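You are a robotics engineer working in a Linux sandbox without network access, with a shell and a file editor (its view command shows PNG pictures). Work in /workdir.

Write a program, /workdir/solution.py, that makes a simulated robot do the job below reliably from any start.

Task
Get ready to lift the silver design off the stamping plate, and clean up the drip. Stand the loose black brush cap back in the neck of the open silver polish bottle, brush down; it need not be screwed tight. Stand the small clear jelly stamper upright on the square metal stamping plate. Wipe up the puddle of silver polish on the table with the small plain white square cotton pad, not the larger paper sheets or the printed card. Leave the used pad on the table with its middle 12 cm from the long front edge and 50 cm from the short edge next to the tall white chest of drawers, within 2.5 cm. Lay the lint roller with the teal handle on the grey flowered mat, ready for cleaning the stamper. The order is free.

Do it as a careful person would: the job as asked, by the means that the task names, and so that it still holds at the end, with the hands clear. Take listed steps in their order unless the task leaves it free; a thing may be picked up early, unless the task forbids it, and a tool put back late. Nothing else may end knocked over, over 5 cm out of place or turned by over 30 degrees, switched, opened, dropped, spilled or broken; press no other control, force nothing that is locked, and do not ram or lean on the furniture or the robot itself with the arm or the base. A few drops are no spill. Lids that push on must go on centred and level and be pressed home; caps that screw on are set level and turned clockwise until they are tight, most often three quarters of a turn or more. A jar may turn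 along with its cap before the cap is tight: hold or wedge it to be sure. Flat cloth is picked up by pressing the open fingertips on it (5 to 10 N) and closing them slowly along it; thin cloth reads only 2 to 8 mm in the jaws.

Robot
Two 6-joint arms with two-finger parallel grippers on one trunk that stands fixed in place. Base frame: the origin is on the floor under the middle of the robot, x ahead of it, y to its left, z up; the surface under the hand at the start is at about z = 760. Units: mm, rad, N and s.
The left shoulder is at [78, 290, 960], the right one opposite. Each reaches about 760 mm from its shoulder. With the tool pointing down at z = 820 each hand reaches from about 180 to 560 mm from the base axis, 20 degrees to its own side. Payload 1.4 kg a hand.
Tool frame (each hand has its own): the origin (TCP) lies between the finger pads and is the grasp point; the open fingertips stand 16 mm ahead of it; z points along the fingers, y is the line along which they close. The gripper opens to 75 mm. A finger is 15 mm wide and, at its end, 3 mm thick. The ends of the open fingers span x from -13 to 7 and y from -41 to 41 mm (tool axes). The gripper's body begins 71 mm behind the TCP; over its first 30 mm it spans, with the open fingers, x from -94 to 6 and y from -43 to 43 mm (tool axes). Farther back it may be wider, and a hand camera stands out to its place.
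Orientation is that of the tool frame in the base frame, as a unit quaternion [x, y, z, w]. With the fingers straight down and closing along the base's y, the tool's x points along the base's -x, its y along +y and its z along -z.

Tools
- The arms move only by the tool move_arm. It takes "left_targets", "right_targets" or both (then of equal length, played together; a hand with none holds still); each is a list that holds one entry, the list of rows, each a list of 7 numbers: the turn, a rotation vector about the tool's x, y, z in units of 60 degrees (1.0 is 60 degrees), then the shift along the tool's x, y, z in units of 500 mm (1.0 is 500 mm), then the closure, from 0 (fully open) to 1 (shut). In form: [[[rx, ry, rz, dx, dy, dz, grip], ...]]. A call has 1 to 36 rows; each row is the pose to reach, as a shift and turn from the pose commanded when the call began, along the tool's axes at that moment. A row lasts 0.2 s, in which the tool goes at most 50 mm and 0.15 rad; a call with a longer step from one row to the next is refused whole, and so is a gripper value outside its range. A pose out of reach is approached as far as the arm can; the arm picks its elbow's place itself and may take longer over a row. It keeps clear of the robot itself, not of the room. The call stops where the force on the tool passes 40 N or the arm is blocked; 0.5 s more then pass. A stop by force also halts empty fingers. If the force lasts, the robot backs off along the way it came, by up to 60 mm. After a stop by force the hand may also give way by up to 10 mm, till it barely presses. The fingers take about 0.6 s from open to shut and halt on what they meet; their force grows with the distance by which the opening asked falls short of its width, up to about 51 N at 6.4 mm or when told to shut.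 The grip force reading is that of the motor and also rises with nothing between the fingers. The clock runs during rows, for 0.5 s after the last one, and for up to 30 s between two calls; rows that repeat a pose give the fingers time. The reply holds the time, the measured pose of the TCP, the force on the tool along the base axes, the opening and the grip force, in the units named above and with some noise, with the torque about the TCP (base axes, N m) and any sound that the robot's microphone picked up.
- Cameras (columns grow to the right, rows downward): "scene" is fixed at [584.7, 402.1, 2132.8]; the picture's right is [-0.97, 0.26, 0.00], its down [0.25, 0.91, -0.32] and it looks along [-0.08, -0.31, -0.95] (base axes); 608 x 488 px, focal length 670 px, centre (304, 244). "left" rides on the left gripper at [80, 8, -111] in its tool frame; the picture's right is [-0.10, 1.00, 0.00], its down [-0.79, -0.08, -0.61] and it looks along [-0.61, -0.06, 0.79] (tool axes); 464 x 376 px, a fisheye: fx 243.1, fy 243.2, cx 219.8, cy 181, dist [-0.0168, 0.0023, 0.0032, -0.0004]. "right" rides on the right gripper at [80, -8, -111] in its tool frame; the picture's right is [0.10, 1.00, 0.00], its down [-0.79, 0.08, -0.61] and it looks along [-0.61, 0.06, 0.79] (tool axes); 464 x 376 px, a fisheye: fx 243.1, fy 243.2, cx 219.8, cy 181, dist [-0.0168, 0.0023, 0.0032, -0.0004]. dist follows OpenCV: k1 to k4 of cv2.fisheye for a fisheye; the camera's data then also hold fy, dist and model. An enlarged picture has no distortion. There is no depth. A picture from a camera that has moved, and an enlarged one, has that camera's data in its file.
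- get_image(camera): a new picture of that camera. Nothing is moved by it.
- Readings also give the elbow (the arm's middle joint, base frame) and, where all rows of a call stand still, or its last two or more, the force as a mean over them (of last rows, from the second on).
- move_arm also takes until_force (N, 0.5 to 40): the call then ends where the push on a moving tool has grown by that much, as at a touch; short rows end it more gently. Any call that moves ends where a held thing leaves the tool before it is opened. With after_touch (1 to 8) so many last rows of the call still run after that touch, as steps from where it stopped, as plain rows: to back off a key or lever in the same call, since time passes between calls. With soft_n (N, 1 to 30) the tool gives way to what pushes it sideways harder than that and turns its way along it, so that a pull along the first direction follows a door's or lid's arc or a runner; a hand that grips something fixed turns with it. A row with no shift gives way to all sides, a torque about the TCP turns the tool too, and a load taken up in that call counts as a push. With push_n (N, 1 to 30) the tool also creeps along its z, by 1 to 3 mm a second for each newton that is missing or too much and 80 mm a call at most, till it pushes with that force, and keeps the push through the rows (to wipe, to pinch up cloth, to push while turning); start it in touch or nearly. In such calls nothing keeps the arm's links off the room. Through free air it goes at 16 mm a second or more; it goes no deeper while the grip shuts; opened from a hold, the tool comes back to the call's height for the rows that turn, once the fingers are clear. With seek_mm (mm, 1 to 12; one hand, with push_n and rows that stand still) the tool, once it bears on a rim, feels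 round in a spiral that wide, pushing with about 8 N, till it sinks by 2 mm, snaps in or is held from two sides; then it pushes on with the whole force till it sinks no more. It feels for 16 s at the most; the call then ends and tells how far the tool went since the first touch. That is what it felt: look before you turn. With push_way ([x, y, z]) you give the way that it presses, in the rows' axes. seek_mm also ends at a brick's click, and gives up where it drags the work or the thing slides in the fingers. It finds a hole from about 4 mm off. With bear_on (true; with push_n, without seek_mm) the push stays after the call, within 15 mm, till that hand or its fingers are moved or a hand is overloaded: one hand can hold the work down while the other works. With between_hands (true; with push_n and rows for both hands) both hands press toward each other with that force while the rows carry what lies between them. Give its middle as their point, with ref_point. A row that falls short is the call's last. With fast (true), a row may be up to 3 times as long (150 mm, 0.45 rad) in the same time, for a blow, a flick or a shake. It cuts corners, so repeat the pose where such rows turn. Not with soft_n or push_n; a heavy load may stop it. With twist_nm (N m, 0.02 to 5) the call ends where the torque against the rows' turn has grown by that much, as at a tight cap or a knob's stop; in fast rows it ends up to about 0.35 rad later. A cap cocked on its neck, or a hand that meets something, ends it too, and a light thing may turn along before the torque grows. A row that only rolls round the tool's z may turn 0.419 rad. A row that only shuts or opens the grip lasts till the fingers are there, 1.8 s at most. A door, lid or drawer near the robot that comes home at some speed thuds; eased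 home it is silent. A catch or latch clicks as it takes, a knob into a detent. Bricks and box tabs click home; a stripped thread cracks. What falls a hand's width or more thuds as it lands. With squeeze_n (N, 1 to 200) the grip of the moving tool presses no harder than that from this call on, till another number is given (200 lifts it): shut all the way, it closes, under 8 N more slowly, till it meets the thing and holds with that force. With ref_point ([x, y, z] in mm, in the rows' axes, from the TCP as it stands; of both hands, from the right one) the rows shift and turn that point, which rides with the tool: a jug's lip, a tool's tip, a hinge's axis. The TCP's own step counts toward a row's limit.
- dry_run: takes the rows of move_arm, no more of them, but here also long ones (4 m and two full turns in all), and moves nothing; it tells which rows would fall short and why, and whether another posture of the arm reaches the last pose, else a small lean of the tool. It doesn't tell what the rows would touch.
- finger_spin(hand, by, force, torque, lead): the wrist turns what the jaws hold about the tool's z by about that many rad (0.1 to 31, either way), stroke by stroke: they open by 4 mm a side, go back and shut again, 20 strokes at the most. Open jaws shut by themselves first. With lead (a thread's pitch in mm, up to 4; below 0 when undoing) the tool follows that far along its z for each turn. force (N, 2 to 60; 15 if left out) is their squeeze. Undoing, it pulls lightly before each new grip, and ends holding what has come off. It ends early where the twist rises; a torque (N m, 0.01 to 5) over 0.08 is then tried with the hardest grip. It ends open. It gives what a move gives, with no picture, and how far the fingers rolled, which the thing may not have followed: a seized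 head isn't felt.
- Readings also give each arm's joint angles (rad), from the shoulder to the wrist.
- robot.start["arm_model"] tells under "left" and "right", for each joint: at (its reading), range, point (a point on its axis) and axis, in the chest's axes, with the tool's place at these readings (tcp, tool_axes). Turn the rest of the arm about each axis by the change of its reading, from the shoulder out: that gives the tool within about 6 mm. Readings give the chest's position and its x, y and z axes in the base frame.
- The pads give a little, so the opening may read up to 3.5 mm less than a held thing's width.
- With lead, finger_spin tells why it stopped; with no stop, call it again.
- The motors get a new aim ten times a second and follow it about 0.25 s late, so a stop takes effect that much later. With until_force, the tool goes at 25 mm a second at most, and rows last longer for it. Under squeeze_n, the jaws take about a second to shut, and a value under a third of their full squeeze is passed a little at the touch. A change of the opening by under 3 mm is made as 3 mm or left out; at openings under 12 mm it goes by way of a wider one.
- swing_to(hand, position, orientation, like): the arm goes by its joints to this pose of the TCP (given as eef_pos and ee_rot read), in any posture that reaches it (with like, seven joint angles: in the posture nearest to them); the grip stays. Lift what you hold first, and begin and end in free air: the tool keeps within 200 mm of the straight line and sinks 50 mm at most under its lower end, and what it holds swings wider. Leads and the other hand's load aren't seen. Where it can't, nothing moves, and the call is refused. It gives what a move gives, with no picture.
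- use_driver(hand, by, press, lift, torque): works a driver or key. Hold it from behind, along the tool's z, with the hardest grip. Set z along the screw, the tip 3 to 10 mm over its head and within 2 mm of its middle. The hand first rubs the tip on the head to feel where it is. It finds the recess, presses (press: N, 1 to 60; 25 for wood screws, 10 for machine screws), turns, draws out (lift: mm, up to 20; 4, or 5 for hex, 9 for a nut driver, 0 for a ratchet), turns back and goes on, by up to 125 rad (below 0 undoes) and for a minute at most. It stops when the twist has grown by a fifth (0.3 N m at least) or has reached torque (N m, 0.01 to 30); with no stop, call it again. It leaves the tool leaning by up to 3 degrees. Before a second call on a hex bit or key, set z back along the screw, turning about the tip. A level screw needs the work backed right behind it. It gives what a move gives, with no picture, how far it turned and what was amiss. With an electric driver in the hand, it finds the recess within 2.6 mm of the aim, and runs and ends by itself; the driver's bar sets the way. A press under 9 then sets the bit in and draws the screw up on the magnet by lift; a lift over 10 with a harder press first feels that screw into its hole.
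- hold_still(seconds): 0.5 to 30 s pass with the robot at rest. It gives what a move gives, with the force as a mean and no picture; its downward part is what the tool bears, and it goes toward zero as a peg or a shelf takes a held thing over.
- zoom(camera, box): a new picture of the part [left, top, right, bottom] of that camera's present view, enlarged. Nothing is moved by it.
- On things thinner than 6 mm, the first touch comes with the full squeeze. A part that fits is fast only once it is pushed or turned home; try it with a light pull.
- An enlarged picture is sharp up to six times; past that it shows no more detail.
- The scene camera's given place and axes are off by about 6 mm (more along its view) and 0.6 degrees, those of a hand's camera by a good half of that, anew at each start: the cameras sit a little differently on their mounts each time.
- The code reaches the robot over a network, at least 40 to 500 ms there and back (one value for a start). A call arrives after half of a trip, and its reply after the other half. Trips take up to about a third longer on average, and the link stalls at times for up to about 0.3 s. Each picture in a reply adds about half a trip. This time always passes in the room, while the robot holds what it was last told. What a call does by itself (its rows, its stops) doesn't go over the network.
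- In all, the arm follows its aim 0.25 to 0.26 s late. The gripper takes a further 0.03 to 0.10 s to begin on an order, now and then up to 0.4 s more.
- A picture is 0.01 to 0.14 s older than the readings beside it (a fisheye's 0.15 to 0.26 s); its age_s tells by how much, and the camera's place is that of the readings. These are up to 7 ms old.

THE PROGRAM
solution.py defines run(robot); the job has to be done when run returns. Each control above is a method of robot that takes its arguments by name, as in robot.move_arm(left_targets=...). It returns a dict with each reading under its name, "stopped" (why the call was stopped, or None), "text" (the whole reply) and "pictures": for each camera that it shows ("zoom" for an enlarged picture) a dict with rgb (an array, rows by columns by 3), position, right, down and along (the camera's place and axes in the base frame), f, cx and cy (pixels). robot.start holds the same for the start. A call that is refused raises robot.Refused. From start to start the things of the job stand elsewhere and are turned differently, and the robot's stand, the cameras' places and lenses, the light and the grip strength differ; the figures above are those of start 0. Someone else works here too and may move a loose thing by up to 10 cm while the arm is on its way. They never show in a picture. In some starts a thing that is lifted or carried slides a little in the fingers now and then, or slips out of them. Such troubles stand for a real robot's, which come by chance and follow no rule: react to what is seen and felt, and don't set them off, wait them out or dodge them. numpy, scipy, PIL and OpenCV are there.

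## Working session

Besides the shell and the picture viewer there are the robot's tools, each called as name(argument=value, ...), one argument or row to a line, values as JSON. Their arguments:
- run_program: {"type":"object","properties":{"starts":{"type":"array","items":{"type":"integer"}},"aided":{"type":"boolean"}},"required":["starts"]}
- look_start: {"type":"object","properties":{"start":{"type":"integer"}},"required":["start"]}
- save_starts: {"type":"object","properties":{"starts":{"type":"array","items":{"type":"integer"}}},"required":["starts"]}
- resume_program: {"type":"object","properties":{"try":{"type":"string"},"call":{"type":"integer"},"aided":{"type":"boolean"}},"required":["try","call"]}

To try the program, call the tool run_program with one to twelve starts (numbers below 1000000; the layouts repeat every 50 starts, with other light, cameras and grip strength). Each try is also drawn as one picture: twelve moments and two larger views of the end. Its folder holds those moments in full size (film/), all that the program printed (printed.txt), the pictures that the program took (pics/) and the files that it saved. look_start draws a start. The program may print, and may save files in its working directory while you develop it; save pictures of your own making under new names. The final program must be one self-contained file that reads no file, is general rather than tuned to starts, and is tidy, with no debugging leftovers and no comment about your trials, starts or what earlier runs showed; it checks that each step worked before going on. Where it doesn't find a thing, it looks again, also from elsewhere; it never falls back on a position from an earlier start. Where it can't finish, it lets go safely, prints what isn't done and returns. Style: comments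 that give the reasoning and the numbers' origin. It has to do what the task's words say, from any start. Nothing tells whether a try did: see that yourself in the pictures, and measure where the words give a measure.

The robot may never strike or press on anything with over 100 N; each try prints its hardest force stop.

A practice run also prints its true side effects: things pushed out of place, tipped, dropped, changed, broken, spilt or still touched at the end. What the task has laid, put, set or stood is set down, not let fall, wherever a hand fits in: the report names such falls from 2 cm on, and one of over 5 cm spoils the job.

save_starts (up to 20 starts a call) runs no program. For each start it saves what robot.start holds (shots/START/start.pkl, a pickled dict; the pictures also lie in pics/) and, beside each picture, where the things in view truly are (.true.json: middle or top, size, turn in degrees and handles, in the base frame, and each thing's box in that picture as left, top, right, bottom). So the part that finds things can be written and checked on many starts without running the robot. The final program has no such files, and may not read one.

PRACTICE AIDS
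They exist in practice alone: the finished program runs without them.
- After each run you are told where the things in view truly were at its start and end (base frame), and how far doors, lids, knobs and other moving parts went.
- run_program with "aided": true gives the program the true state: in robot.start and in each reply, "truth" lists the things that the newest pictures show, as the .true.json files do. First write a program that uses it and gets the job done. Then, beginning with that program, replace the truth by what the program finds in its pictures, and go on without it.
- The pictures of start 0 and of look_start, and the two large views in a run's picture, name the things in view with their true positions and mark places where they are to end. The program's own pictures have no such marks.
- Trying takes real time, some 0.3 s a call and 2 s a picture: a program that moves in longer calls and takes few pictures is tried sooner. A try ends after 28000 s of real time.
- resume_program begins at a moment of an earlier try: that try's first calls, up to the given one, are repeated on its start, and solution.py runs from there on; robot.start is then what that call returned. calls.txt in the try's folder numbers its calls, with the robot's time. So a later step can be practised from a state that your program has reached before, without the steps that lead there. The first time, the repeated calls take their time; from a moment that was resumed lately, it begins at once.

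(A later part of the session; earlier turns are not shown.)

```bash
cd /workdir; cat src/b_outline.py src/d_plan.py src/e_things.py
```

```text
# ---------------------------------------------------------------- outlines

class Edges:
    """The edges of a view, faint and strong alike, against which outlines are scored."""

    def __init__(self, view, blur):
        self.view = view
        shade = cv2.GaussianBlur(np.log(view.rgb.astype(np.float32) + 12), (0, 0), blur)
        gy, gx = np.gradient(shade * blur, axis=(0, 1))
        field = np.dstack([(gx * gx - gy * gy).mean(2), (2 * gx * gy).mean(2)])  # doubled angles
        energy = cv2.GaussianBlur((gx * gx + gy * gy).mean(2), (0, 0), 2 * blur)
        self.seen = seen = ndimage.minimum_filter(view.rgb.max(2), int(6 * blur)) > 0
        grain = 4 * np.percentile(energy[seen], 15) if seen.any() else 1.0
        self.field = field * (seen / (2 * energy + grain + 1e-4))[..., None].astype(np.float32)

    def along(self, line):
        """For lines (..., points, 3): about 1 where a piece follows an edge, -1 across one."""
        uv = self.view.pixels(line).astype(np.float32)
        t = unit(uv[..., 1:, :] - uv[..., :-1, :] + np.float32(1e-6))
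        middle = (uv[..., 1:, :] + uv[..., :-1, :]) / 2
        field = lookup(self.field, middle)
        return (t[..., 1] ** 2 - t[..., 0] ** 2) * field[..., 0] - 2 * t[..., 0] * t[..., 1] * field[..., 1]

    def score(self, lines):
        return np.concatenate([self.along(line) for line in lines], -1).mean(-1)


def lookup(image, uv):
    """Values of an image at any number of places; zero outside of it."""
    flat = uv.reshape(-1, 2).astype(np.float32)
    padded = np.pad(flat, ((0, 512 - len(flat) % 512), (0, 0))).reshape(-1, 512, 2)
    values = cv2.remap(image, padded, None, cv2.INTER_LINEAR)
    return values.reshape(-1, *image.shape[2:])[:len(flat)].reshape(uv.shape[:-1] + image.shape[2:])


def search(score, start, reach, step, halvings=0):
    """The parameters within reach of start that score best, on a grid and then on finer ones."""
    best, reach, step = (np.array(a, float) for a in (start, reach, step))
    counts = np.round(reach / step).astype(int)
    for _ in range(halvings + 1):
        tried = best + np.stack(combinations(*(np.arange(-n, n + 1) for n in counts)), -1) * step
        scores = np.concatenate([score(part) for part in np.array_split(tried, len(tried) // 3000 + 1)])
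        best, step, counts = tried[scores.argmax()], step / 2, np.minimum(counts, 2)
    return best, scores.max()


def arc(centre, axis, radius, eye, first=-np.pi, last=np.pi, count=33):
    """Part of a circle round an axis; the angles count from the side that faces the eye."""
    side = unit(np.cross(axis, eye - centre) + 1e-9)
    near = np.cross(side, axis)
    angles = np.linspace(first, last, count)[:, None]
    return centre[..., None, :] + radius * (np.cos(angles) * near[..., None, :] + np.sin(angles) * side[..., None, :])


def flanks(a, b, radius, eye, count=9):
    """The two straight outlines of a cylinder from a to b."""
    axis = unit(b - a)
    away = np.cross(axis, eye - a) + 1e-9
    distance = np.linalg.norm(away, axis=-1, keepdims=True)
    side, toward = away / distance, np.minimum(radius / distance, 1)
    line = a[..., None, :] + np.linspace(0, 1, count)[:, None] * (b - a)[..., None, :]
    return [line + radius * (toward * np.cross(side, axis) + s * np.sqrt(1 - toward ** 2) * side)[..., None, :]
            for s in (1, -1)]


def polyline(vertices, count):
    """Lines through vertices (..., n, 3), each side cut into count pieces."""
    return np.concatenate([np.linspace(vertices[..., i, :], vertices[..., i + 1, :], count, endpoint=False, axis=-2)
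                           for i in range(vertices.shape[-2] - 1)] + [vertices[..., -1:, :]], -2)


def disc(radius):
    return cv2.getStructuringElement(cv2.MORPH_ELLIPSE, (2 * int(radius) + 1,) * 2)


def broad(mask, radius):
    """The parts of a mask in which a disc of so many pixels fits."""
    return cv2.morphologyEx(np.uint8(mask), cv2.MORPH_OPEN, disc(radius)) > 0


class Plan(Edges):
    """Views from one place as one picture of a level rectangle, as if taken straight from above."""

    def __init__(self, views, centre, half, step, margin=0.0):
        self.points, self.step, self.z = grid(centre, np.add(half, margin), step), step, centre[2]
        eye = views[0].C
        cy, cx, f = (eye - self.points[0, 0]) / step + [0.5, 0.5, 0]
        super().__init__(View(dict(rgb=mosaic(views, self.points).astype(np.uint8), position=eye, right=[0, 1, 0],
                                   down=[1, 0, 0], along=-UP, f=f, cx=cx, cy=cy)), 1.2)
        shade, skip = np.log(grey(self.view.rgb) + 12), int(4 / step)
        coarse, rim = shade[::skip, ::skip], int(margin / 4) + 1
        ground = ndimage.percentile_filter(coarse[rim:-rim, rim:-rim], 30, 31)  # of the 12 cm around
        self.relief = shade - cv2.resize(np.pad(ground, rim, "edge"), tuple(self.view.size))

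    def blurred(self, image, mm):
        return cv2.GaussianBlur(np.float32(image), (0, 0), mm / self.step)

    def distance_to(self, mask):
        """A function that gives the level distance of points from a mask; large outside the plan."""
        nearness = np.maximum(100 - self.step * cv2.distanceTransform(np.uint8(~mask), cv2.DIST_L2, 5), 0)
        return lambda points: 100 - lookup(nearness, (points[..., 1::-1] - self.points[0, 0, 1::-1]) / self.step)

    def overhead(self, image, z):
        """An image of this plan, moved so that what is z high appears straight over its place."""
        zoom = self.zoom(z)
        warp = np.column_stack([zoom * np.eye(2), (1 - zoom) * self.view.centre])
        return cv2.warpAffine(image, warp, tuple(self.view.size), flags=cv2.INTER_LINEAR | cv2.WARP_INVERSE_MAP)

    def zoom(self, z):
        return (self.view.C[2] - self.z) / (self.view.C[2] - z)

    def scan(self, lines):
        """Scores at every place for an outline that is given round the origin, at about one height."""
        z = np.concatenate(lines)[:, 2].mean()
        ends = [polyline(line[:, 1::-1], 8) * self.zoom(z) / self.step for line in lines]
        t = unit(np.concatenate([np.diff(e, axis=0) for e in ends]) + 1e-9)
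        uv = np.round(np.concatenate([(e[1:] + e[:-1]) / 2 for e in ends])).astype(int)
        half, total = np.abs(uv).max(), 0
        for channel, weight in enumerate((t[:, 1] ** 2 - t[:, 0] ** 2, -2 * t[:, 0] * t[:, 1])):
            kernel = np.zeros((2 * half + 1,) * 2, np.float32)
            np.add.at(kernel, (uv[:, 1] + half, uv[:, 0] + half), weight / len(uv))
            total = total + cv2.filter2D(self.field[..., channel], -1, kernel, borderType=cv2.BORDER_CONSTANT)
        return self.overhead(total, z)


# ---------------------------------------------------------------- planning

def hand_shape(arm, opening):
    """The hand as balls (x, y, z, radius) in tool axes; from its description and side views."""
    balls = []
    for z, back, thick in ((15.5, -9, 3), (9, -14, 3.5), (2, -19, 4.5), (-6, -25, 6), (-14, -30, 9.5),
                           (-23, -37, 13), (-33, -47, 17.5), (-45, -63, 23), (-57, -86, 28)):
        for x in np.linspace(6.5, back, int((6.5 - back) / 10) + 2):
            for y in (opening / 2, opening / 2 + thick):
                balls += [(x, y, z, 0), (x, -y, z, 0)]
    for x in np.linspace(-2, -89, 6):
        for y in np.linspace(-1, 1, 6):
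            balls += [(x, y * max(38, opening / 2 + 21), -69, 9), (x, y * 38, -86, 9)]
    balls += [(-44, 0, -110, 34), (-44, 0, -135, 34), (-44, 0, -165, 40), (-44, 0, -200, 40), (-85, 0, -103, 16)]
    x, y, z = arm.mount[0]
    balls += [(rod, y, z - 12, 7) for rod in range(-10, 80, 10)] + [(x + 7.5, y, z - 10, 18)]
    return np.array(balls, float)


# An obstacle is a pair: a function that gives the level distance of points from it, and its top.
TABLE = (lambda points: np.zeros(points.shape[:-1]), MAT_Z)


def block(x, radius, top, half=(0, 0), ahead=0.0):
    """An obstacle at a thing's place: a rectangle, so far ahead along its heading, with a rim."""
    R = turn(2, x[2] if len(x) > 2 else 0.0)[:2, :2]

    def distance(points):
        local = (points[..., :2] - x[:2]) @ R - [ahead, 0]
        return np.linalg.norm(np.maximum(np.abs(local) - half, 0), axis=-1) - radius

    return distance, top


def clearance(balls, p, R, obstacles):
    """For each pose, the least gap between balls that ride with it and the obstacles."""
    points = p[:, None] + balls[:, :3] @ R.transpose(0, 2, 1)
    radii = np.broadcast_to(balls[:, 3], points.shape[:2])
    gaps = np.full(radii.shape, 40.0)
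    for distance, top in obstacles:
        low = points[..., 2] - radii < top + 40
        gap = np.hypot(np.maximum(distance(points[low]), 0), np.maximum(points[low][:, 2] - top, 0)) - radii[low]
        gaps[low] = np.minimum(gaps[low], gap)
    return gaps.min(1)


def raised(arm, p, height, plumb=10.0):
    """A place over p: straight up at first, then also a little nearer, for the reach's sake."""
    return p + height * UP - 0.25 * max(height - plumb, 0) * unit((p - arm.shoulder) * [1, 1, 0])


def stretch(arm, p, R, plumb=10.0):
    """How near poses and the way down to them are to the arm's limits; infinite beyond them."""
    cost = 0.0
    for place in (p, raised(arm, p, max(45, plumb), plumb)):
        q, spare = arm.solve(place, R)
        room = np.minimum(q - LOW, HIGH - q).min(-1)
        near = np.exp(-np.abs(spare) / 7) + np.exp(-np.abs(room) / 0.06)
        cost = cost + np.where((spare > 2) & (room > 0.02), near, np.inf)
    return cost


def crowding(arm, p, R, opening, obstacles, plumb=10.0):
    """How near the hand comes to things, at poses and on the way down; infinite where it touches."""
    balls = hand_shape(arm, opening)
    gaps = [clearance(balls, raised(arm, p, height, plumb), R, obstacles) for height in (0, 12, 28)]
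    gap = np.min(gaps + [clearance(balls[balls[:, 2] < -20], p, R, [TABLE])], 0)
    return np.where(gap > 1.5, 3 * np.exp(-np.abs(gap) / 5), np.inf)


def cheapest(cost, further):
    """The least of cost + further(indices) and its index; further is slow, and never below 0."""
    order = np.argsort(cost)[:min(np.isfinite(cost).sum(), 12000)]
    best = (np.inf, 0)
    for first in range(0, len(order), 400):
        part = order[first:first + 400]
        if cost[part[0]] > best[0]:
            break
        total = cost[part] + further(part)
        best = min(best, (total.min(), part[total.argmin()]))
    return best


def grasp_axes(axis, across, pitch, roll):
    """Tool axes for holding a rod: the fingers close across it and point pitch off its axis.

    They come from the side opposite to across, rolled about the axis; the hand's body lies over
    the end to which the axis points, its camera over the other.
    """
    inward = np.cos(roll)[:, None] * across + np.sin(roll)[:, None] * np.cross(axis, across)
    z = np.cos(pitch)[:, None] * axis + np.sin(pitch)[:, None] * inward
    x = np.cos(pitch)[:, None] * inward - np.sin(pitch)[:, None] * axis
    return np.stack([x, np.cross(z, x), z], -1)


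# ---------------------------------------------------------------- the things' shapes

def lifted(x, z):
    return np.stack([x[..., 0], x[..., 1], z + 0 * x[..., 0]], -1)


class Shape:
    """A kind of thing, known by its outline. Its place is x, y and, unless it is round, a heading.

    The least scores lie between those of the real thing and of the best look-alike on this table.
    """

    headings = ()

    def __init__(self, name, least, least_close):
        self.name, self.least, self.least_close = name, least, least_close

    def blocks(self, x):
        return []

    def fit(self, view, x, reach, edges=None):
        """The place within reach mm of x that fits a view best, and its score."""
        size = np.linalg.norm(lifted(x, MAT_Z) - view.C) / view.f[0]  # mm a pixel
        scale = np.array([1, 1, 1 / self.radius])[:len(x)]
        coarse = max(0.8, reach / 8)
        for blur, step, halvings in ((max(coarse / size, 1.2), coarse, 0), (1.3, coarse / 2, 2)):
            seen = edges or Edges(view, blur)
            x, score = search(lambda x: seen.score(self.lines(x, view.C)), x,
                              np.minimum(reach, [99, 99, 6 * step][:len(x)]) * scale, step * scale, halvings)
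            reach = 2 * step
        return x, score

    def find(self, plan, count=8):
        """The likeliest places in a plan, with their scores, the best first."""
        maps, cue = np.array(self.scans(plan)), self.cue(plan)
        scores, found = maps.max(0) + cue, []
        for _ in range(count):
            row, column = k = np.unravel_index(scores.argmax(), scores.shape)
            cv2.circle(scores, (int(column), int(row)), int(6 / plan.step), -9.0, -1)
            start = np.append(plan.points[k][:2], self.headings[maps[:, row, column].argmax():][:1])
            x, score = self.fit(plan.view, start, 0.8, plan)
            found.append((x, self.judge(plan, x, score + cue[k])))
        return sorted(found, key=lambda f: -f[1])

    def scans(self, plan):
        return [plan.scan(self.lines(np.array([0, 0, angle]), 1e4 * UP)) for angle in self.headings]

    def cue(self, plan):
        """A map of what speaks against a place apart from its outline; 0 where nothing does."""
        return np.zeros_like(plan.relief)

    def judge(self, plan, x, score):
        return score


class Upright(Shape):
    """A round thing that stands; its rings are (radius, z)."""

    def __init__(self, name, least, least_close, rings, tiers):
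        super().__init__(name, least, least_close)
        self.rings, self.tiers = rings, tiers
        self.radius = max(radius for radius, _ in rings)

    def blocks(self, x):
        return [block(x, radius, top) for radius, top in self.tiers]

    def lines(self, x, eye):
        return [arc(lifted(x, z), UP, radius, eye) for radius, z in self.rings]

    def scans(self, plan):
        return [np.mean([plan.scan([ring]) for ring in self.lines(np.zeros(2), np.array([1.0, 0, 1e4]))], 0)]


class Stamper(Upright):
    def cue(self, plan):
        """Its rings are faint, but its head is milky: nothing in it is as dark as the bare mat."""
        darkest = cv2.erode(plan.blurred(plan.relief, 1.0), disc(10 / plan.step))
        return plan.overhead(np.clip(darkest, 0, 0.2), 812.0) - 0.2


class Square(Shape):
    headings = np.radians(np.arange(0, 90, 3.0))

    def __init__(self, name, least, least_close, side, z):
        super().__init__(name, least, least_close)
        self.radius, self.z = side / 2, z

    def lines(self, x, eye):
        out = [heading(x[..., 2] + k * np.pi / 2)[..., None, :] * self.radius for k in range(5)]
        middle = lifted(x, self.z)[..., None, :]
        return [middle + out[k] + np.linspace(-0.9, 0.9, 21)[:, None] * out[k + 1] for k in range(4)]


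class Plate(Square):
    def cue(self, plan):
        """A sheet's corner has two of its sides, but is plain; the plate is etched all over."""
        detail = np.abs(plan.blurred(plan.relief, 0.4) - plan.blurred(plan.relief, 1.0))
        busy = np.minimum(plan.blurred(np.minimum(detail, 0.04), 3) / 0.02, 1)
        return 0.8 * (plan.blurred(busy, 12) - 1)


CAP_RADIUS, CAP_LENGTH, BRUSH_END = 8.15, 32.0, 61.0  # the last counts from the cap's top


def cap_lines(top, axis, eye):
    """The outline of the cap and its stem; axis points from its top to the brush."""
    mouth = top + CAP_LENGTH * axis
    return [*flanks(top, mouth, CAP_RADIUS, eye, 17), arc(top + 0.8 * axis, axis, 8.0, eye, 1.2, 5.08, 11),
            arc(mouth, axis, CAP_RADIUS, eye, -1.3, 1.3, 11), *flanks(mouth + 3 * axis, mouth + 16 * axis, 2.0, eye, 6)]


class LyingCap(Shape):
    """Its place is that of the middle of its body, which is black and has no pattern."""

    headings = np.radians(np.arange(0, 360, 6.0))
    radius, z = CAP_LENGTH / 2, MAT_Z + 9

    def lines(self, x, eye):
        axis = heading(x[..., 2])
        return cap_lines(lifted(x, self.z) - self.radius * axis, axis, eye)

    def blocks(self, x):
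        return [block(x, 0, self.z + CAP_RADIUS, (self.radius, CAP_RADIUS))]

    def cue(self, plan):
        dark = plan.blurred(plan.relief < -0.35, 4)
        return plan.overhead(np.minimum(dark, 0.6), self.z) - 0.6

    def judge(self, plan, x, score):
        along = plan.along(grid(lifted(x, self.z + 3), (13, 6), 1.0, x[2]).transpose(1, 0, 2))
        return score + along.mean() + 2 * np.minimum(along, 0).mean()  # its shading runs lengthwise


class Roller(Shape):
    """Its heading points from the handle to the roll; its place is where the two meet."""

    radius, z = 106.5, TABLE_Z + 23
    ROLL_RADIUS, ROLL_END = 23.0, 103.0
    HANDLE = ((-104, 7.0), (-88, 11.0), (-60, 10.4), (-14, 7.6))  # place along it, radius

    def lines(self, x, eye):
        middle, axis = lifted(x, self.z), heading(x[..., 2])
        side = unit(np.cross(axis, eye - middle))[..., None, :]
        places = np.linspace(-104, -14, 25)[:, None]
        spine = middle[..., None, :] + places * axis[..., None, :]
        radii = np.interp(places, *zip(*self.HANDLE))
        ends = [middle + s * axis for s in (2.0, self.ROLL_END)]
        return [spine + radii * side, spine - radii * side, arc(middle - 106 * axis, axis, 5.5, eye, 1.6, 4.7, 5),
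                *flanks(*ends, self.ROLL_RADIUS, eye, 13),
                *(arc(end, axis, self.ROLL_RADIUS, eye, -1.3, 1.3, 15) for end in ends)]

    def blocks(self, x):
        return [block(x, 0, self.z + 23, (56, self.ROLL_RADIUS), 50), block(x, 0, self.z + 11, (53, 11), -53)]

    def find(self, plan, count=8):
        """Tries each long teal patch as the handle, either way round."""
        hue, saturation, _ = cv2.split(cv2.cvtColor(cv2.GaussianBlur(plan.view.rgb, (0, 0), 1), cv2.COLOR_RGB2HSV))
        teal = plan.overhead(np.uint8((np.abs(hue - 94.0) < 14) & (saturation > 75)), self.z)
        labels, count = ndimage.label(broad(teal, 3 / plan.step))
        found = []
        for label in range(1, count + 1):
            xy = plan.points[labels == label][:, :2]
            _, spread, (along, _) = np.linalg.svd(xy - xy.mean(0), full_matrices=False)
            length, width = np.sqrt(12 / len(xy)) * spread
            if 70 < length < 135 and 12 < width < 32:
                for axis in (along, -along):
                    start = xy.mean(0) + axis * ((xy - xy.mean(0)) @ axis).min() + self.radius * axis
                    found.append(self.fit(plan.view, np.append(start, np.arctan2(axis[1], axis[0])), 8))
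        return sorted(found, key=lambda f: -f[1])


NECK_Z, SEATED_Z = 808.5, 834.2  # the bottle's rim, and the top of the cap in its place
BODY = [(12.75, 787), (13.75, 762.25)]
BOTTLE = Upright("the open bottle", 0.42, 0.3, [(4.125, NECK_Z), (5.625, NECK_Z)] + BODY, [(14, 795), (7, NECK_Z)])
CAPPED = Upright("the capped bottle", 0.42, 0.3, [(8.0, SEATED_Z - 0.8)] + BODY, [(14, 795), (8.2, SEATED_Z)])
STAMPER = Stamper("the stamper", 0.27, 0.2, [(14.9, 761.5), (16.7, 799.5), (16.6, 804.25), (13.1, 816)], [(17, 819)])
NAIL_STAND = Upright("a nail stand", 0.42, 0.3, [(15.85, 762), (11.25, 762)], [(17, 796)])
PLATE = Plate("the plate", 0.3, 0.3, 59.4, MAT_Z + 1)
PAD = Square("the cotton pad", 0.7, 0.3, 55, TABLE_Z + 2)
CAP = LyingCap("the brush cap", 0.55, 0.25)
ROLLER = Roller("the lint roller", 0.55, 0.25)
```

```bash
cd /workdir; cat src/f_survey.py src/h_job.py
```

```text
# ---------------------------------------------------------------- the table as a whole

class Survey:
    """What the scene camera shows while the arms are parked."""

    def __init__(self, mat, bottle):
        self.mat = mat
        mat.refresh()
        self.half = np.abs(mat.outline() - mat.centre).max(0)[:2]
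        self.near = Plan(mat.views, mat.centre, self.half, 0.4, 25)
        middle, half = at_height(mat.centre + [-130, 40, 0], TABLE_Z), (320, 500)
        self.wide = Plan(mat.scene.cover(corners(middle, half), 0.9), middle, half, 1.0)
        self.places, self.bottle = {}, bottle
        for shape in (BOTTLE, CAPPED, PLATE, CAP, STAMPER):
            self.seek(shape, self.near)
        for shape in (ROLLER, PAD):
            self.seek(shape, self.wide)
        known = [x[:2] for x in (self[BOTTLE], self[CAPPED], self[STAMPER]) if x is not None]
        self.stands = [x for x, score in NAIL_STAND.find(self.near) if score > NAIL_STAND.least
                       and all(np.linalg.norm(x - other) > 20 for other in known)]
        self.clutter = self._clutter()

    def __getitem__(self, shape):
        return self.places.get(shape)

    def seek(self, shape, plan):
        """Notes the place at which a plan shows a thing, if it does."""
        for x, score in shape.find(plan, 12):
            if score > shape.least and self._credible(shape, x, score, plan):
                self.places[shape] = x
                return

    def _credible(self, shape, x, score, plan):
        if shape is CAPPED:  # the other bottles have caps, too
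            return self[BOTTLE] is None and self.bottle is not None and np.linalg.norm(x - self.bottle) < 110
        if shape is STAMPER:  # other things' rings are like its own
            return all(rival.fit(plan.view, x, 6, plan)[1] < max(0.5, 1.3 * score) for rival in (NAIL_STAND, BOTTLE, CAPPED))
        if shape is CAP:
            return self[CAPPED] is None
        if shape is PLATE:  # a corner of the mat has two of its sides
            return self.on_mat(lifted(x, MAT_Z), 36)
        return shape is not PAD or not self.on_mat(lifted(x, MAT_Z), 0)  # the sheets lie on the mat

    def on_mat(self, points, margin):
        return (np.abs(self.mat.local(points)) < MAT_HALF - margin).all(-1)

    def around(self):
        """A sharp plan that also takes in the table round the mat."""
        return Plan(self.mat.scene.cover(self.mat.outline(125), 0.4), self.mat.centre, self.half + 125, 0.4)

    def obstacles(self, without=None):
        things = [(shape, x) for shape, x in self.places.items() if shape is not without]
        return [b for shape, x in things + [(NAIL_STAND, x) for x in self.stands] for b in shape.blocks(x)] + self.clutter

    def _clutter(self):
        """Whatever has sharp edges beside and behind the mat, taken as tall as it might be for its width."""
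        plan = self.wide
        shade = np.log(plan.view.rgb + 12.0)
        sharp = np.linalg.norm(plan.blurred(shade, 0.9) - plan.blurred(shade, 2.5), axis=2) > 0.04
        sharp &= ndimage.minimum_filter(plan.seen, 15) & ~self.on_mat(plan.points, -9)
        sharp &= self.mat.local(plan.points)[..., 0] > -MAT_HALF[0] - 10
        for shape, x in self.places.items():
            for distance, _ in shape.blocks(x):
                sharp &= distance(plan.points) > 20
        found = []
        for gap, width, height in ((3, 4, 15), (8, 22, 72), (3, 58, 180)):  # pens, polish bottles, jars
            mask = ndimage.binary_fill_holes(cv2.morphologyEx(np.uint8(broad(sharp, 1)), cv2.MORPH_CLOSE, disc(gap)))
            mask &= ~self.on_mat(plan.points, -9)
            found.append((plan.distance_to(broad(mask, width / 2)), TABLE_Z + height))
        return found

    def bare_mat(self):
        """A function that tells how far points lie inside the part of the mat on which nothing is."""
        plan = self.near
        shade, mat = np.log(grey(plan.view.rgb) + 12), self.on_mat(plan.points, 0) & plan.seen
        pale = np.maximum(plan.relief, shade - np.percentile(shade[mat], 30) - 0.25)
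        taken = broad(plan.blurred(pale, 1.0) > 0.3, 14 / plan.step) | ~mat  # sheets and cards
        things = self.obstacles(ROLLER)
        if self[PLATE] is not None:
            things.append(block(self[PLATE], 0, MAT_Z, (30, 30)))
        for distance, _ in things:
            taken |= distance(plan.points) < 1
        inside = plan.distance_to(taken)
        return lambda points: inside(points) * self.on_mat(points, 0)

    def puddles(self):
        """The patches of polish on the bare table, as their points, the largest first.

        Silver is hardly darker than the table, but bluer by about 8 per cent, also in a shadow.
        """
        plan = self.wide
        shade = np.log(plan.view.rgb + 12.0)
        tint = plan.blurred(shade[..., 2] - shade[..., 0], 1.5)
        tint -= cv2.resize(ndimage.median_filter(tint[::5, ::5], 19), tuple(plan.view.size))
        before_mat = -MAT_HALF[0] - self.mat.local(plan.points)[..., 0]
        bare = ndimage.minimum_filter(plan.seen, 15) & (before_mat > 10) & (before_mat < 215)  # within the table
        things = self.obstacles() + ([] if self[PAD] is None else [block(self[PAD], 0, TABLE_Z, (27, 27))])
        for distance, _ in things:
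            bare &= distance(plan.points) > 5
        labels, _ = ndimage.label(broad((tint > 0.035) & bare, 2))
        found = []
        for label, box in enumerate(ndimage.find_objects(labels), 1):
            around = tuple(slice(max(side.start - 8, 0), side.stop + 8) for side in box)
            patch = labels[around] == label
            plain = np.abs(plan.relief[around][cv2.dilate(np.uint8(patch), disc(7)) > 0]) < 0.4
            if patch.sum() > 40 and max(patch.shape) < 120 and plain.mean() > 0.95 and tint[around][patch].max() < 0.2:
                found.append(plan.points[around][patch])
        return sorted(found, key=len, reverse=True)


def table_edge(views, start, out, half):
    """A point of the table's edge and its outward direction, or None.

    It is sought along rays from start outward, up to half to either side. The wooden floor beyond
    the edge is far redder than the table; a shadow's edge makes no such step.
    """
    side, offsets, reach = np.cross(UP, out), np.arange(-half, half + 1, 3.0), np.arange(320.0)
    rgb = mosaic(views, start + offsets[:, None, None] * side + reach[:, None] * out)
    shade = np.log(rgb + 12)
    step = ndimage.gaussian_filter(shade[..., 0] - shade[..., 2], (0.7, 3), order=(0, 1))
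    step *= ndimage.minimum_filter1d(rgb.max(2), 17, axis=1) > 0
    first = (step > 0.015).argmax(1)
    k, rise = peak(np.where(np.abs(reach - first[:, None] - 5) <= 8, step, 0))
    offsets, k = offsets[rise > 0.02], k[rise > 0.02]
    if len(k) < 10:
        return None
    fit = least_squares(lambda v: v[0] + v[1] * offsets - k, [np.median(k), 0], loss="cauchy", f_scale=2, x_scale=[1, 0.01])
    good = np.abs(fit.fun) < 3
    if good.sum() < max(10, 0.6 * len(k)) or abs(fit.x[1]) > 0.2:
        return None
    middle = offsets[good].mean()
    return start + middle * side + (fit.x[0] + fit.x[1] * middle) * out, unit(out - fit.x[1] * side)


# ---------------------------------------------------------------- wiping

class PadSlide:
    """Slides the pad over the table under the fingertips, through stops (x, y, mm a row)."""

    OPENING, PUSH = 24.0, 4  # N; it flattens the pad, and the pad still slides before the fingers do

    def __init__(self, arms, survey, stops):
        self.x, self.stops, self.pressing = survey[PAD], stops, False
        places = lifted(np.array([self.x[:2]] + [stop[:2] for stop in stops]), PAD.z + FINGER[3, 2])
        azimuth = np.radians(np.arange(-120, 121, 5.0))
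        R, options = leaning(azimuth, 0.0), []
        for arm in arms:
            cost = (azimuth + 0.96 * arm.sign) ** 2 + 0.0  # this way the camera also sees the mat
            for p in polyline(places, 3):
                p = np.tile(p, (len(R), 1))
                cost += stretch(arm, p, R) + crowding(arm, p, R, self.OPENING, survey.obstacles())
            options.append((cost.min(), R[cost.argmin()], arm))
        self.cost, self.R, self.arm = min(options, key=lambda option: option[0])
        if not np.isfinite(self.cost):
            raise Trouble("neither arm can slide the pad along its way")

    def over(self, height):
        return lifted(self.x, PAD.z + FINGER[3, 2] + height), self.R

    def run(self):
        self.arm.swing([self.arm.aside(300, 400, 0.5), self.arm.solve(*self.over(130))[0]], opening=self.OPENING)
        self.press()
        for *stop, step in self.stops:
            self.slide(stop, step)

    def press(self):
        arm = self.arm
        arm.swing([arm.solve(*self.over(70))[0]])
        arm.locate()
        for height, reach in ((25, 12), (8, 6)):
            self.x = sight(arm, PAD, self.x, reach)
            arm.settle(*self.over(height), 2.5, 2)
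        arm.shift(*self.over(4))
        self.pressing = True
        arm.play([arm.aim] * 8, push_n=self.PUSH)

    def slide(self, stop, step):
        """Goes by short legs, and after each sees where the pad has got to."""
        arm = self.arm
        for _ in range(25):
            way = lifted(stop - self.x[:2], 0.0)
            if np.linalg.norm(way) < 4:
                return
            before = arm.pose()[0]
            arm.glide(way * min(1, 40 / np.linalg.norm(way)), self.R, step, push_n=self.PUSH)
            arm.locate()
            here = arm.pose()[0]
            self.x = sight(arm, PAD, self.x + at_height(here - before, 0), 12)
            if np.linalg.norm(here[:2] - self.x[:2]) > 12:  # the fingers have slid toward its edge
                self.release()
                self.press()
        raise Trouble("the pad does not follow the fingers")

    def release(self):
        """Takes the sideways pull off, lest the hand flick the pad, and lifts by more than it has crept."""
        if self.pressing:
            arm, self.pressing = self.arm, False
            p, R = arm.reading()
            p = at_height(p, arm.aim[0][2])
            arm.play(arm.rows([arm.inverse(p + height * UP, R)[0] for height in (0, 0, 0, 60)], 12))
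            arm.swing([arm.inverse(*arm.aim)[0]])


# ---------------------------------------------------------------- the job

class Job:
    """Looks, does the first step that is still open, and looks again, till all are done."""

    TRIES = 4
    FROM_FRONT, FROM_SIDE = 120.0, 500.0  # the pad's place

    def __init__(self, robot):
        self.robot = robot
        self.arms = [Arm(robot, side) for side in ("right", "left")]
        for arm in self.arms:
            for y in (470, 400, 330):  # over the plain table the fingers' outlines are clear
                arm.swing([arm.aside(300, y, 0.6)])
                if arm.find_fingers():
                    break
            arm.park()
        self.mat = Mat(SceneCamera(robot))
        for arm in self.arms:
            self.calibrate(arm)
        self.survey = self.bottle = self.pad_goal = self.puddle = None

    def calibrate(self, arm):
        """Sees the mat in postures as different as those that the steps will need."""
        arm.mat = self.mat
        for x, y, z, lean, roll in ((-130, 90, 900, 0.25, 0), (-60, 60, 880, 0.55, 1.5), (-60, 60, 880, 0.55, -1.5),
                                    (-30, 40, 880, 0.75, 0)):
            p = at_height(self.mat.centre + [x, -arm.sign * y, 0], z)
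            q, spare = arm.solve(p, leaning(np.arctan2(*(p - arm.shoulder)[1::-1]), lean) @ turn(2, roll))
            if spare > 3:
                arm.swing([q])
                arm.locate()
        arm.park()

    # -- finding

    def look(self):
        self.survey = Survey(self.mat, self.bottle)
        if self.survey[BOTTLE] is not None:
            self.bottle = self.survey[BOTTLE]

    def other_plans(self):
        """The table round the mat from the scene camera, and then from each hand."""
        yield self.survey.around()
        for arm in self.arms[::-1]:
            plans = []
            for x, y, lean in ((-290, 380, 0), (-290, 130, 0), (-130, 100, 0.35), (-130, 300, 0.35)):
                p = at_height(self.mat.centre + [x, -arm.sign * y, 0], 960)
                out = unit((p - arm.shoulder) * [1, 1, 0])
                R = leaning(np.arctan2(out[1], out[0]), lean)
                if np.isfinite(stretch(arm, p, R)):
                    arm.swing([arm.solve(p, R)[0]], opening=OPEN)
                    centre = at_height(p + 250 * lean * out, MAT_Z)
                    plans.append(Plan([arm.locate() or arm.picture()], centre, (190, 190), 0.6))
            arm.park()
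            yield from plans

    def need(self, *shapes):
        plans = self.other_plans()
        while missing := [shape for shape in shapes if self.survey[shape] is None]:
            plan = next(plans, None)
            if plan is None:
                raise Trouble(f"{missing[0].name} is nowhere to be seen")
            for shape in missing:
                self.survey.seek(shape, plan)

    def find_pad_goal(self):
        """Measures from the table's edges. The chest of drawers is on the robot's right.

        That corner is beyond the scene camera's picture, so the right hand looks at it; also at
        the front edge, where the robot's stand hides that from the scene camera.
        """
        arm, scene, back = self.arms[0], [self.mat.scene.picture()], heading(np.pi)
        x = self.mat.centre[0] - 220
        front = (table_edge(scene, np.array([x, -250, TABLE_Z]), back, 200)
                 or table_edge(scene, np.array([x, -520, TABLE_Z]), back, 80))
        try:
            for p, lean in (([260, -520, 1040], 0.35), ([300, -490, 1000], 0.55), ([220, -560, 1060], 0.2)):
                arm.swing([arm.solve(np.array(p, float), leaning(-np.pi / 2, lean))[0]], opening=OPEN)
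                self.robot.hold_still(seconds=0.5)
                hand = [arm.picture()]
                front = front or table_edge(hand, np.array([x, -560, TABLE_Z]), back, 60)
                if front is None:
                    continue
                point, out = front
                right = np.cross(UP, out)
                start = point - 35 * out + (-500 - point[1]) / right[1] * right
                side = table_edge(hand, start, right, 21)
                if side is not None:
                    return (point - self.FROM_FRONT * out + ((side[0] - point) @ right - self.FROM_SIDE) * right)[:2]
        finally:
            arm.park()
        raise Trouble("the table's corner is not to be seen")

    # -- the steps, and how each is seen to be done

    def perform(self, action):
        arm = action.arm
        try:
            action.run()
        finally:
            action.release()
            p, R = arm.pose()
            for height in (12, 50):
                arm.shift(raised(arm, p, height), R)
            arm.swing([arm.solve(raised(arm, p, 130), R)[0]])
            arm.park()

    def cap_is_in(self):
        return self.survey[CAPPED] is not None

    def put_cap_in(self):
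        self.need(CAP, BOTTLE)
        self.bottle = self.survey[BOTTLE]
        self.perform(CapErrand(self.arms, self.survey))

    def stamper_stands(self):
        stamper, plate = self.survey[STAMPER], self.survey[PLATE]
        return stamper is not None and plate is not None and np.linalg.norm(stamper - plate[:2]) < 12

    def stand_stamper(self):
        self.need(STAMPER, PLATE)
        if not self.stamper_stands():
            self.perform(StamperErrand(self.arms, self.survey))

    def roller_lies(self):
        x = self.survey[ROLLER]
        return x is not None and self.survey.on_mat(lifted(x, MAT_Z) + np.outer([-60, 95], heading(x[2])), 0).all()

    def lay_roller(self):
        self.need(ROLLER)
        if not self.roller_lies():
            self.perform(RollerErrand(self.arms, self.survey))

    def is_wiped(self):
        """Either no polish is left, or the last pass took up no more, since the pad is soaked."""
        left = sum(map(len, self.survey.puddles()))
        return left == 0 or (self.puddle is not None and left > 0.85 * self.puddle and left < 600)

    def wipe(self):
        """Slowly right through the puddle, so that it soaks in, and on to the pad's place."""
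        self.need(PAD)
        if self.pad_goal is None:
            self.pad_goal = self.find_pad_goal()
        puddles, pad = self.survey.puddles(), self.survey[PAD][:2]
        middle = puddles[0][:, :2].mean(0)
        along = unit(middle - pad)
        extent = (puddles[0][:, :2] - middle) @ along
        stops = [(*(middle + (extent.min() - 40) * along), 5), (*(middle + (extent.max() + 18) * along), 0.25)]
        self.perform(PadSlide(self.arms, self.survey, stops + [(*self.pad_goal, 5)]))
        self.puddle = sum(map(len, puddles))

    def pad_lies(self):
        pad = self.survey[PAD]
        return pad is not None and self.pad_goal is not None and np.linalg.norm(pad[:2] - self.pad_goal) < 8

    def leave_pad(self):
        self.need(PAD)
        if self.pad_goal is None:
            self.pad_goal = self.find_pad_goal()
        if not self.pad_lies():
            self.perform(PadSlide(self.arms, self.survey, [(*self.pad_goal, 5)]))

    def work(self):
        """Returns the steps that are not done. The cap is first, since it lies against the plate."""
        steps = {"stand the brush cap in the bottle": (self.cap_is_in, self.put_cap_in),
                 "stand the stamper on the plate": (self.stamper_stands, self.stand_stamper),
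                 "lay the lint roller on the mat": (self.roller_lies, self.lay_roller),
                 "wipe up the puddle": (self.is_wiped, self.wipe),
                 "leave the pad at its place": (self.pad_lies, self.leave_pad)}
        tries = dict.fromkeys(steps, 0)
        while True:
            self.look()
            undone = [name for name, (done, _) in steps.items() if not done()]
            name = min(undone, key=lambda name: tries[name] // 2, default=None)  # after two tries, others go first
            if name is None or tries[name] >= self.TRIES:
                return undone
            tries[name] += 1
            try:
                steps[name][1]()
            except (Trouble, self.robot.Refused) as trouble:
                print(f"Could not {name} this time: {trouble}")


def run(robot):
    try:
        undone = Job(robot).work()
    except (Trouble, robot.Refused) as trouble:
        print(f"The job is not done: {trouble}")
        return
    print("Not done: " + "; ".join(undone) if undone else "All steps are done.")
```

```bash
cd /workdir; cat devrun.py dev.py ov.py exp5.py exp6.py
```

```text
"""development wrapper: the sources plus logging"""
import sys,time,traceback; sys.path.insert(0,'/workdir')
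import dev,numpy as np
M=dev.load();np.set_printoptions(precision=1,suppress=True,linewidth=200)
LOG=open('log.txt','w');ST={}
def log(*a): print(f"[{ST['r'].n if 'r' in ST else 0}]",*a,file=LOG,flush=True)
def wrap(owner,name,after=None,before=None):
    f=getattr(owner,name)
    def g(*a,**k):
        if before: before(*a,**k)
        r=f(*a,**k)
        if after: after(r,*a,**k)
        return r
    setattr(owner,name,g)
def fit_after(r,shape,view,x,reach,edges=None):
    if edges is None and view.C[2]<1500:
        log('   fit',shape.name,'moved',r[0][:2]-x[:2],np.degrees(r[0][2:]-x[2:]),f'score {r[1]:.2f} reach {reach} camz {view.C[2]:.0f}');dev.keep('fit',view,name=shape.name,x0=x,x=r[0],score=r[1],n=ST['r'].n,reach=reach)
wrap(M.Shape,'fit',fit_after)
def seek_before(S,shape,plan): pass
def survey_after(r,S,mat,bottle):
    c=mat.centre;log('SURVEY',' | '.join(f"{k.name[4:]} {np.r_[v[:2]-c[:2],np.degrees(v[2:])]}" for k,v in S.places.items()),'stands',len(S.stands),'puddles',[len(p) for p in S.puddles()],'scores',ST.pop('sc',''))
    for v in mat.views: dev.keep('mat',v,centre=c,yaw=mat.yaw,n=ST['r'].n)
    dev.keep('wideplan',S.wide.view,n=ST['r'].n)
wrap(M.Survey,'__init__',survey_after)
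def find_after(r,shape,plan,count=8):
    if r: ST['sc']=ST.get('sc','')+f" {shape.name.split()[-1] if shape is not M.CAPPED else 'capped'} "+'/'.join(f'{s:.2f}' for x,s in [r[0]]+[q for q in r if np.linalg.norm(q[0][:2]-r[0][0][:2])>20][:1])
wrap(M.Shape,'find',find_after);wrap(M.Roller,'find',find_after)
def errand_after(r,e,arms,survey):
    R=M.compose(e.goal,e.grip)[1];log('ERRAND',e.SHAPE.name,e.arm.side,f'cost {e.cost:.1f} lean at place {np.degrees(np.arccos(-R[2,2])):.0f}','grip',e.grip[0],'goal',e.goal[0]-survey.mat.centre,f'{np.degrees(np.arctan2(e.goal[1][1,0],e.goal[1][0,0])):.0f}')
wrap(M.Errand,'__init__',errand_after)
wrap(M.PadSlide,'__init__',lambda r,e,*a:log('PADSLIDE',e.arm.side,f'cost {e.cost:.1f}',np.array(e.stops)))
wrap(M.Arm,'settle',lambda r,a,p,R,within,tries=4:log(f'  settle {r:.1f}/{within} z {p[2]:.0f}',a.pose()[0]-p,'F',a.reply[a.side+'_contact_force']))
wrap(M.Arm,'locate',lambda r,a:r is None and log('   no locate at',a.pose()[0]))
wrap(M.Arm,'find_fingers',lambda r,a:r or log('no fingers'))
wrap(M.Arm,'jaws',lambda r,a,o,**k:log('  jaws',o,r))
wrap(M.Errand,'travel',lambda r,e,b:log('  travelled, height',round(e.arm.pose()[0][2]-M.compose(e.base,e.grip)[0][2]),'w',e.arm.width()))
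def grip_after(view,e,*o):
    p,R=e.taken;q,Q=e.grip;a=M.rotvec(R.T@Q)[1];log('   grip slip',Q.T@(p-q),f'{np.degrees(a):.1f} q {ST.get("q",0):.2f} w {e.arm.width()}')
    dev.keep('grip',view,name=e.SHAPE.name,taken=e.taken,grip=e.grip,mount=e.arm.mount,n=ST['r'].n,x=e.x,bottle=getattr(e,'bottle',None))
wrap(M.Errand,'look_at_grip',grip_after)
wrap(M,'search',lambda r,*a:ST.update(q=r[1]))
wrap(M.CapErrand,'look',lambda r,e,reach:log('  cap tip',e.where(61)-M.at_height(e.bottle,M.NECK_Z),'mouth',e.where(32)-M.at_height(e.bottle,M.NECK_Z),'F',e.arm.reply[e.arm.side+'_contact_force']))
wrap(M.CapErrand,'feed',lambda r,e,s,d:log(' feed',s,r))
wrap(M.PadSlide,'press',lambda r,e:log('  pressed',e.arm.pose()[0]-e.over(0)[0]))
wrap(M.Arm,'glide',lambda r,a,way,R,step,**k:log('  glide',way,step,a.pose()[0]-a.mat.centre,'F',a.reply[a.side+'_contact_force']))
def edge_after(r,views,start,out,half):
    log('  edge',start,out,r);views[0].C[2]<1500 and dev.keep('edge',views[0])
wrap(M,'table_edge',edge_after)
def goal_after(r,j):
    d=j.mat.local(M.at_height(r,761))-[-298,-250];log('PAD GOAL error',d);ST['goal']=d
wrap(M.Job,'find_pad_goal',goal_after)
M.print=lambda *a:(log(*a),print(*a))
def run(robot):
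    robot=ST['r']=dev.Rec(robot);t=time.time()
    try: M.run(robot)
    except Exception: log(traceback.format_exc());print(traceback.format_exc()[-900:])
    print('calls',robot.n,'time',robot.last.get('time'),f'real {time.time()-t:.0f}s','goal err',ST.get('goal'))
"""development helpers: build, record and replay"""
import glob,pickle,os,json,numpy as np
from PIL import Image
def source(): return ''.join(open(f).read() for f in sorted(glob.glob('/workdir/src/*.py')))
def load():
    import types,sys
    open('/tmp/built_%d.py'%os.getpid(),'w').write(source())
    m=types.ModuleType('main');exec(compile(source(),'/tmp/built_%d.py'%os.getpid(),'exec'),m.__dict__);return m
def strip(r):
    r=dict(r);r['pictures']={k:{a:b for a,b in v.items() if a!='rgb'} for k,v in r.get('pictures',{}).items()};return r
class Rec:
    def __init__(s,robot):
        if 'scene' not in robot.start.get('pictures',{}) or 'left' not in robot.start['pictures']:
            st=dict(robot.hold_still(seconds=.5));st['pictures']={c:robot.get_image(camera=c)['pictures'][c] for c in ('scene','left','right')};robot.start=st
        s.r=robot;s.start=robot.start;s.Refused=robot.Refused;s.f=open('calls.pkl','wb');pickle.dump(('start',{},strip(robot.start)),s.f);s.n=0;s.last=robot.start
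    def __getattr__(s,name):
        def call(**kw):
            r=getattr(s.r,name)(**kw);s.n+=1;s.last=r;pickle.dump((name,kw,strip(r)),s.f);s.f.flush();return r
        return call
def calls(run):
    out=[];f=open(f'/workdir/runs/{run}/calls.pkl','rb')
    while True:
        try: out.append(pickle.load(f))
        except EOFError: return out
_idx={}
def index(run,C):
    if run not in _idx:
        fs=sorted((f for f in os.listdir(f'/workdir/runs/{run}/pics') if f.endswith('.png') and f[0].isdigit()),key=lambda f:int(f.split('_')[0]))
        nums=sorted({int(f.split('_')[0]) for f in fs})
        ns=[n for n,c in enumerate(C) if c[2]['pictures']]
        _idx[run]=dict(zip(ns,nums))
    return _idx[run]
def reply(run,n,C=None):
    C=C or calls(run);r=dict(C[n][2]);i=index(run,C)
    r['pictures']={k:dict(v,rgb=np.array(Image.open(f'/workdir/runs/{run}/pics/{i[n]:03d}_{k}.png').convert('RGB'))) for k,v in r['pictures'].items()};return r
def rgb(run,n,C=None): return list(reply(run,n,C)['pictures'].values())[0]['rgb']
class End(BaseException): pass
class Replay:
    class Refused(Exception): pass
    def __init__(s,run): s.run=run;s.C=calls(run);s.n=0;s.start=s.last=reply(run,0,s.C)
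    def __getattr__(s,name):
        def call(**kw):
            s.n+=1
            if s.n>=len(s.C) or s.C[s.n][0]!=name: raise End(s.n,name)
            s.last=reply(s.run,s.n,s.C);return s.last
        return call
def things(r):
    T={}
    for o in r['truth']:
        if o['name']=='polish brush cap' and 'polish brush cap' in T and o['tilt']<30: continue
        T[o['name']]=o
    return T
def keep(tag,view,**extra):
    with open('views.pkl','ab') as f: pickle.dump((tag,dict(view.__dict__),extra),f)
def views(run,M):
    out=[];f=open(f'/workdir/runs/{run}/views.pkl','rb')
    while True:
        try: t,d,e=pickle.load(f)
        except EOFError: return out
        v=M.View.__new__(M.View);v.__dict__.update(d);v.tag=t;v.extra=e;out.append(v)
"""ov.py size cols run:n,n,... -> overlays of fit/grip views"""
from data import *
SH={s.name:s for s in (BOTTLE,CAPPED,STAMPER,PLATE,PAD,CAP,ROLLER)}
def grip_lines(v,grip=None):
    e=v.extra;p,R=e['taken'];q,Q=grip or e['grip'];L=SH[e['name']].lines(0*e['x'],p+R@e['mount'][0]);return [(l-q)@Q for l in L]
def overlay(v,size):
    e=v.extra;k=size/v.rgb.shape[1];im=cv2.resize(bright(v.rgb,.7),None,fx=k,fy=k,interpolation=cv2.INTER_AREA)
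    if v.tag=='fit': draw(v,SH[e['name']].lines(e['x'],v.C),im,scale=k);t=f"{e['score']:.2f}"
    elif v.tag=='grip':
        draw(v.placed(*e['mount']),grip_lines(v),im,scale=k);t=''
        if e['bottle'] is not None: draw(v,BOTTLE.lines(e['bottle'],v.C),im,(0,255,0),scale=k)
    else: t=''
    return label(im,f"{e.get('n','')} {v.tag} {t}")
if __name__=='__main__':
    ims=[]
    for a in sys.argv[3:]:
        run,ns=a.split(':');V=dev.views(run,M);ns=ns.split(',')
        for n in ns:
            ims+=[overlay(v,int(sys.argv[1])) for v in V if v.tag in('fit','grip') and str(v.extra['n'])==n][-1:] if n.isdigit() else [overlay(v,int(sys.argv[1])) for v in tag(V,n)]
    save('v/a.png',tile(ims,int(sys.argv[2])))
import os,devrun,dev;from devrun import M,log,ST
globals().update({k:v for k,v in M.__dict__.items() if not k.startswith('__') and k not in('run','print')})
def begin(robot):
    robot=ST['r']=dev.Rec(robot);j=Job.__new__(Job);j.robot=robot;j.arms=[Arm(robot,s) for s in ('right','left')];a=j.arms[0]
    a.swing([a.aside(300,470,.6)]);a.find_fingers()
    for b in j.arms: b.park()
    j.mat=Mat(SceneCamera(robot));j.calibrate(a);j.survey=j.bottle=j.pad_goal=j.puddle=None;j.look();return j,a
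def run(robot):
    try: run_(robot)
    except Exception as e:
        import traceback;log(traceback.format_exc());print(repr(e)[:150])
def run_(robot):
    s=int(os.getcwd().split('start')[-1]);j,a=begin(robot);c=j.mat.centre;S=j.survey
    P=S.puddles()[0].mean(0)[:2];goal=P+[0,-130]
    def measure(t):
        if t!='0':
            p,R=a.pose();a.swing([a.solve(at_height(p,910),R)[0]]);a.park()
        mid=at_height(P+[0,-30],760);pl=Plan(j.mat.scene.cover(corners(mid,(80,150)),.4),mid,(80,150),.5);dev.keep('m'+t,pl.view)
        x=PAD.find(pl,3)[0][0];S.places[PAD]=x;return x
    def new(op=24,push=4):
        e=PadSlide([a],S,[(*goal,5)]);e.OPENING,e.PUSH=op,push;a.swing([a.aside(300,400,.5),a.solve(*e.over(130))[0]],opening=op);e.press();return e
    def go(e,to,step): a.glide(at_height(to-a.pose()[0][:2],0),e.R,step,push_n=e.PUSH)
    def snap(t): dev.keep('w'+t,a.enlarged(np.array([a.pose()[0]-15*UP]),90));log(t,a.width(),a.pose()[0]-at_height(P,760),a.reply['right_contact_force'])
    def pinch():
        e=new(40,7)
        for op in (34,28,22,16,10,5,0): a.play([a.aim]*2,op,push_n=7)
        snap('pinched');e.release();a.locate();snap('lifted');return e
    def lay(e,at):
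        e.x=np.r_[at,0];a.swing([a.solve(*e.over(35))[0]]);a.locate();a.settle(*e.over(12),2,2);a.shift(*e.over(7));a.play([a.aim]*8,push_n=2);e.pressing=True;snap('laid')
    def wait(t,f):
        for _ in range(int(t/7)): a.play([a.aim]*33,push_n=f)
    def bead():
        j.look();L=j.survey.puddles();return L[0].mean(0)[:2] if L else P
    measure('0');v=VARIANT[s];print(v)
    if v=='dab':
        e=pinch();lay(e,P);a.play([a.aim]*3,16,push_n=2);a.play([a.aim]*3,28,push_n=2);a.play([a.aim]*3,38,push_n=2);e.release();measure('1');j.robot.hold_still(seconds=30);measure('2')
        e=new();wait(14,4);go(e,goal,3);e.release();measure('3')
    if v=='held':
        e=pinch();lay(e,P);e.PUSH=4;wait(7,4)
        for d in ((0,30),(0,-40),(20,-30),(20,40),(-20,40),(-20,-40),(0,0)): go(e,P+d,5)
        snap('wiped');e.release();lay(e,goal);a.play([a.aim]*3,30,push_n=2);e.release();measure('1')
    if v=='fast':
        e=new();go(e,P-[0,65],5);go(e,P+[0,6],20);e.release();measure('1');j.robot.hold_still(seconds=30);measure('2');e=new();go(e,goal,3);e.release();measure('3')
    if v=='light':
        e=new(24,1);go(e,P-[0,62],5);go(e,P+[0,30],.25);snap('end');go(e,goal,5);e.release();measure('1')
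    if v=='hard':
        e=new(24,12);go(e,P-[0,62],5);go(e,P+[0,30],1);snap('end');go(e,goal,5);e.release();measure('1')
    if v=='slide+dab':
        e=new();go(e,P-[0,62],5);go(e,P+[0,10],.5);go(e,goal,5);e.release();measure('1');b=bead()
        e=pinch();lay(e,b);wait(14,2);a.play([a.aim]*3,28,push_n=2);a.play([a.aim]*3,38,push_n=2);e.release();measure('2');e=new();go(e,goal,3);e.release();measure('3')
VARIANT={1:'dab',4:'held',6:'fast',9:'light',13:'hard',19:'slide+dab'}
from exp5 import *
PAD.least_close=0.05
def run(robot):
    try: run_(robot)
    except Exception as e:
        import traceback;log(traceback.format_exc());print(repr(e)[:150])
def run_(robot):
    s=int(os.getcwd().split('start')[-1]);j,a=begin(robot);c=j.mat.centre;S=j.survey
    P=S.puddles()[0].mean(0)[:2];goal=P+[0,-130];st={}
    def measure(t):
        if t!='0':
            st['e'].release();p,R=a.pose();a.swing([a.solve(at_height(p,910),R)[0]]);a.park()
        mid=at_height(P+[-20,10],760);pl=Plan(j.mat.scene.cover(corners(mid,(100,170)),.4),mid,(100,170),.5);dev.keep('m'+t,pl.view)
        x=PAD.find(pl,3)[0][0];S.places[PAD]=x
        sh=np.log(pl.view.rgb+12.);tint=pl.blurred(sh[...,2]-sh[...,0],1);tint-=np.median(tint)
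        ok=(block(x,0,0,(28,28))[0](pl.points)>2)&(j.mat.local(pl.points)[...,0]<-152)&(pl.points[...,1]<P[1]+135)
        m=broad((tint>.04)&ok&(tint<.2),3);L,n=ndimage.label(m);A=[(L==k).sum()/4 for k in range(1,n+1)]
        b=pl.points[L==1+np.argmax(A)].mean(0)[:2] if n else P;log('MEASURE',t,A,'bead',b-P,'pad',x[:2]-P);return b
    def new(op=24,push=4):
        e=st['e']=PadSlide([a],S,[(*goal,5)]);e.OPENING,e.PUSH=op,push;a.swing([a.aside(300,400,.5),a.solve(*e.over(130))[0]],opening=op);e.press();return e
    def go(to,step,tol=5):
        e=st['e']
        for k in range(5):
            way=at_height(to-a.pose()[0][:2],0)
            if np.linalg.norm(way)<tol: break
            a.glide(way,e.R,step,push_n=e.PUSH)
    def snap(t): dev.keep('w'+t,a.enlarged(np.array([a.pose()[0]-15*UP]),90))
    def wait(t):
        for _ in range(int(t/7)): a.play([a.aim]*33,push_n=st['e'].PUSH)
    b=measure('0');push,step,up=VARIANT[s];print(push,step,up)
    if up=='pinch':
        e=new(40,7)
        for op in (34,28,22,16,10,5,0): a.play([a.aim]*2,op,push_n=7)
        e.release();e.x=np.r_[P-[0,65],0];a.swing([a.solve(*e.over(35))[0]]);a.locate();a.settle(*e.over(push),1.5,3);snap('low')
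        for k in range(3): a.glide(np.array([0,33.,0]),e.R,step);snap(str(k))
        e.pressing=True;e.release();snap('up');e.x=np.r_[P-[0,110],0];a.swing([a.solve(*e.over(35))[0]]);a.locate();a.settle(*e.over(8),2,2);a.jaws(30);e.pressing=True
    else:
        e=new(24,push);go(b-[0,70],6,8)
        if up is None: go(P+[0,40],step,12)
        else:
            a.play([(a.aim[0]+up*UP,a.aim[1])]*2);a.glide(at_height(P+[0,44]-a.pose()[0][:2],0),e.R,step)
        snap('0');e.PUSH=1;go(P-[0,30],5,15)
    measure('1')
VARIANT={9:(1,5,None),1:(1,3,None),4:(1,7,None),6:(4,5,None),13:(9,5,None),19:(1,5,1.5),0:(1,1.5,3),2:(7,2,'pinch')}
```

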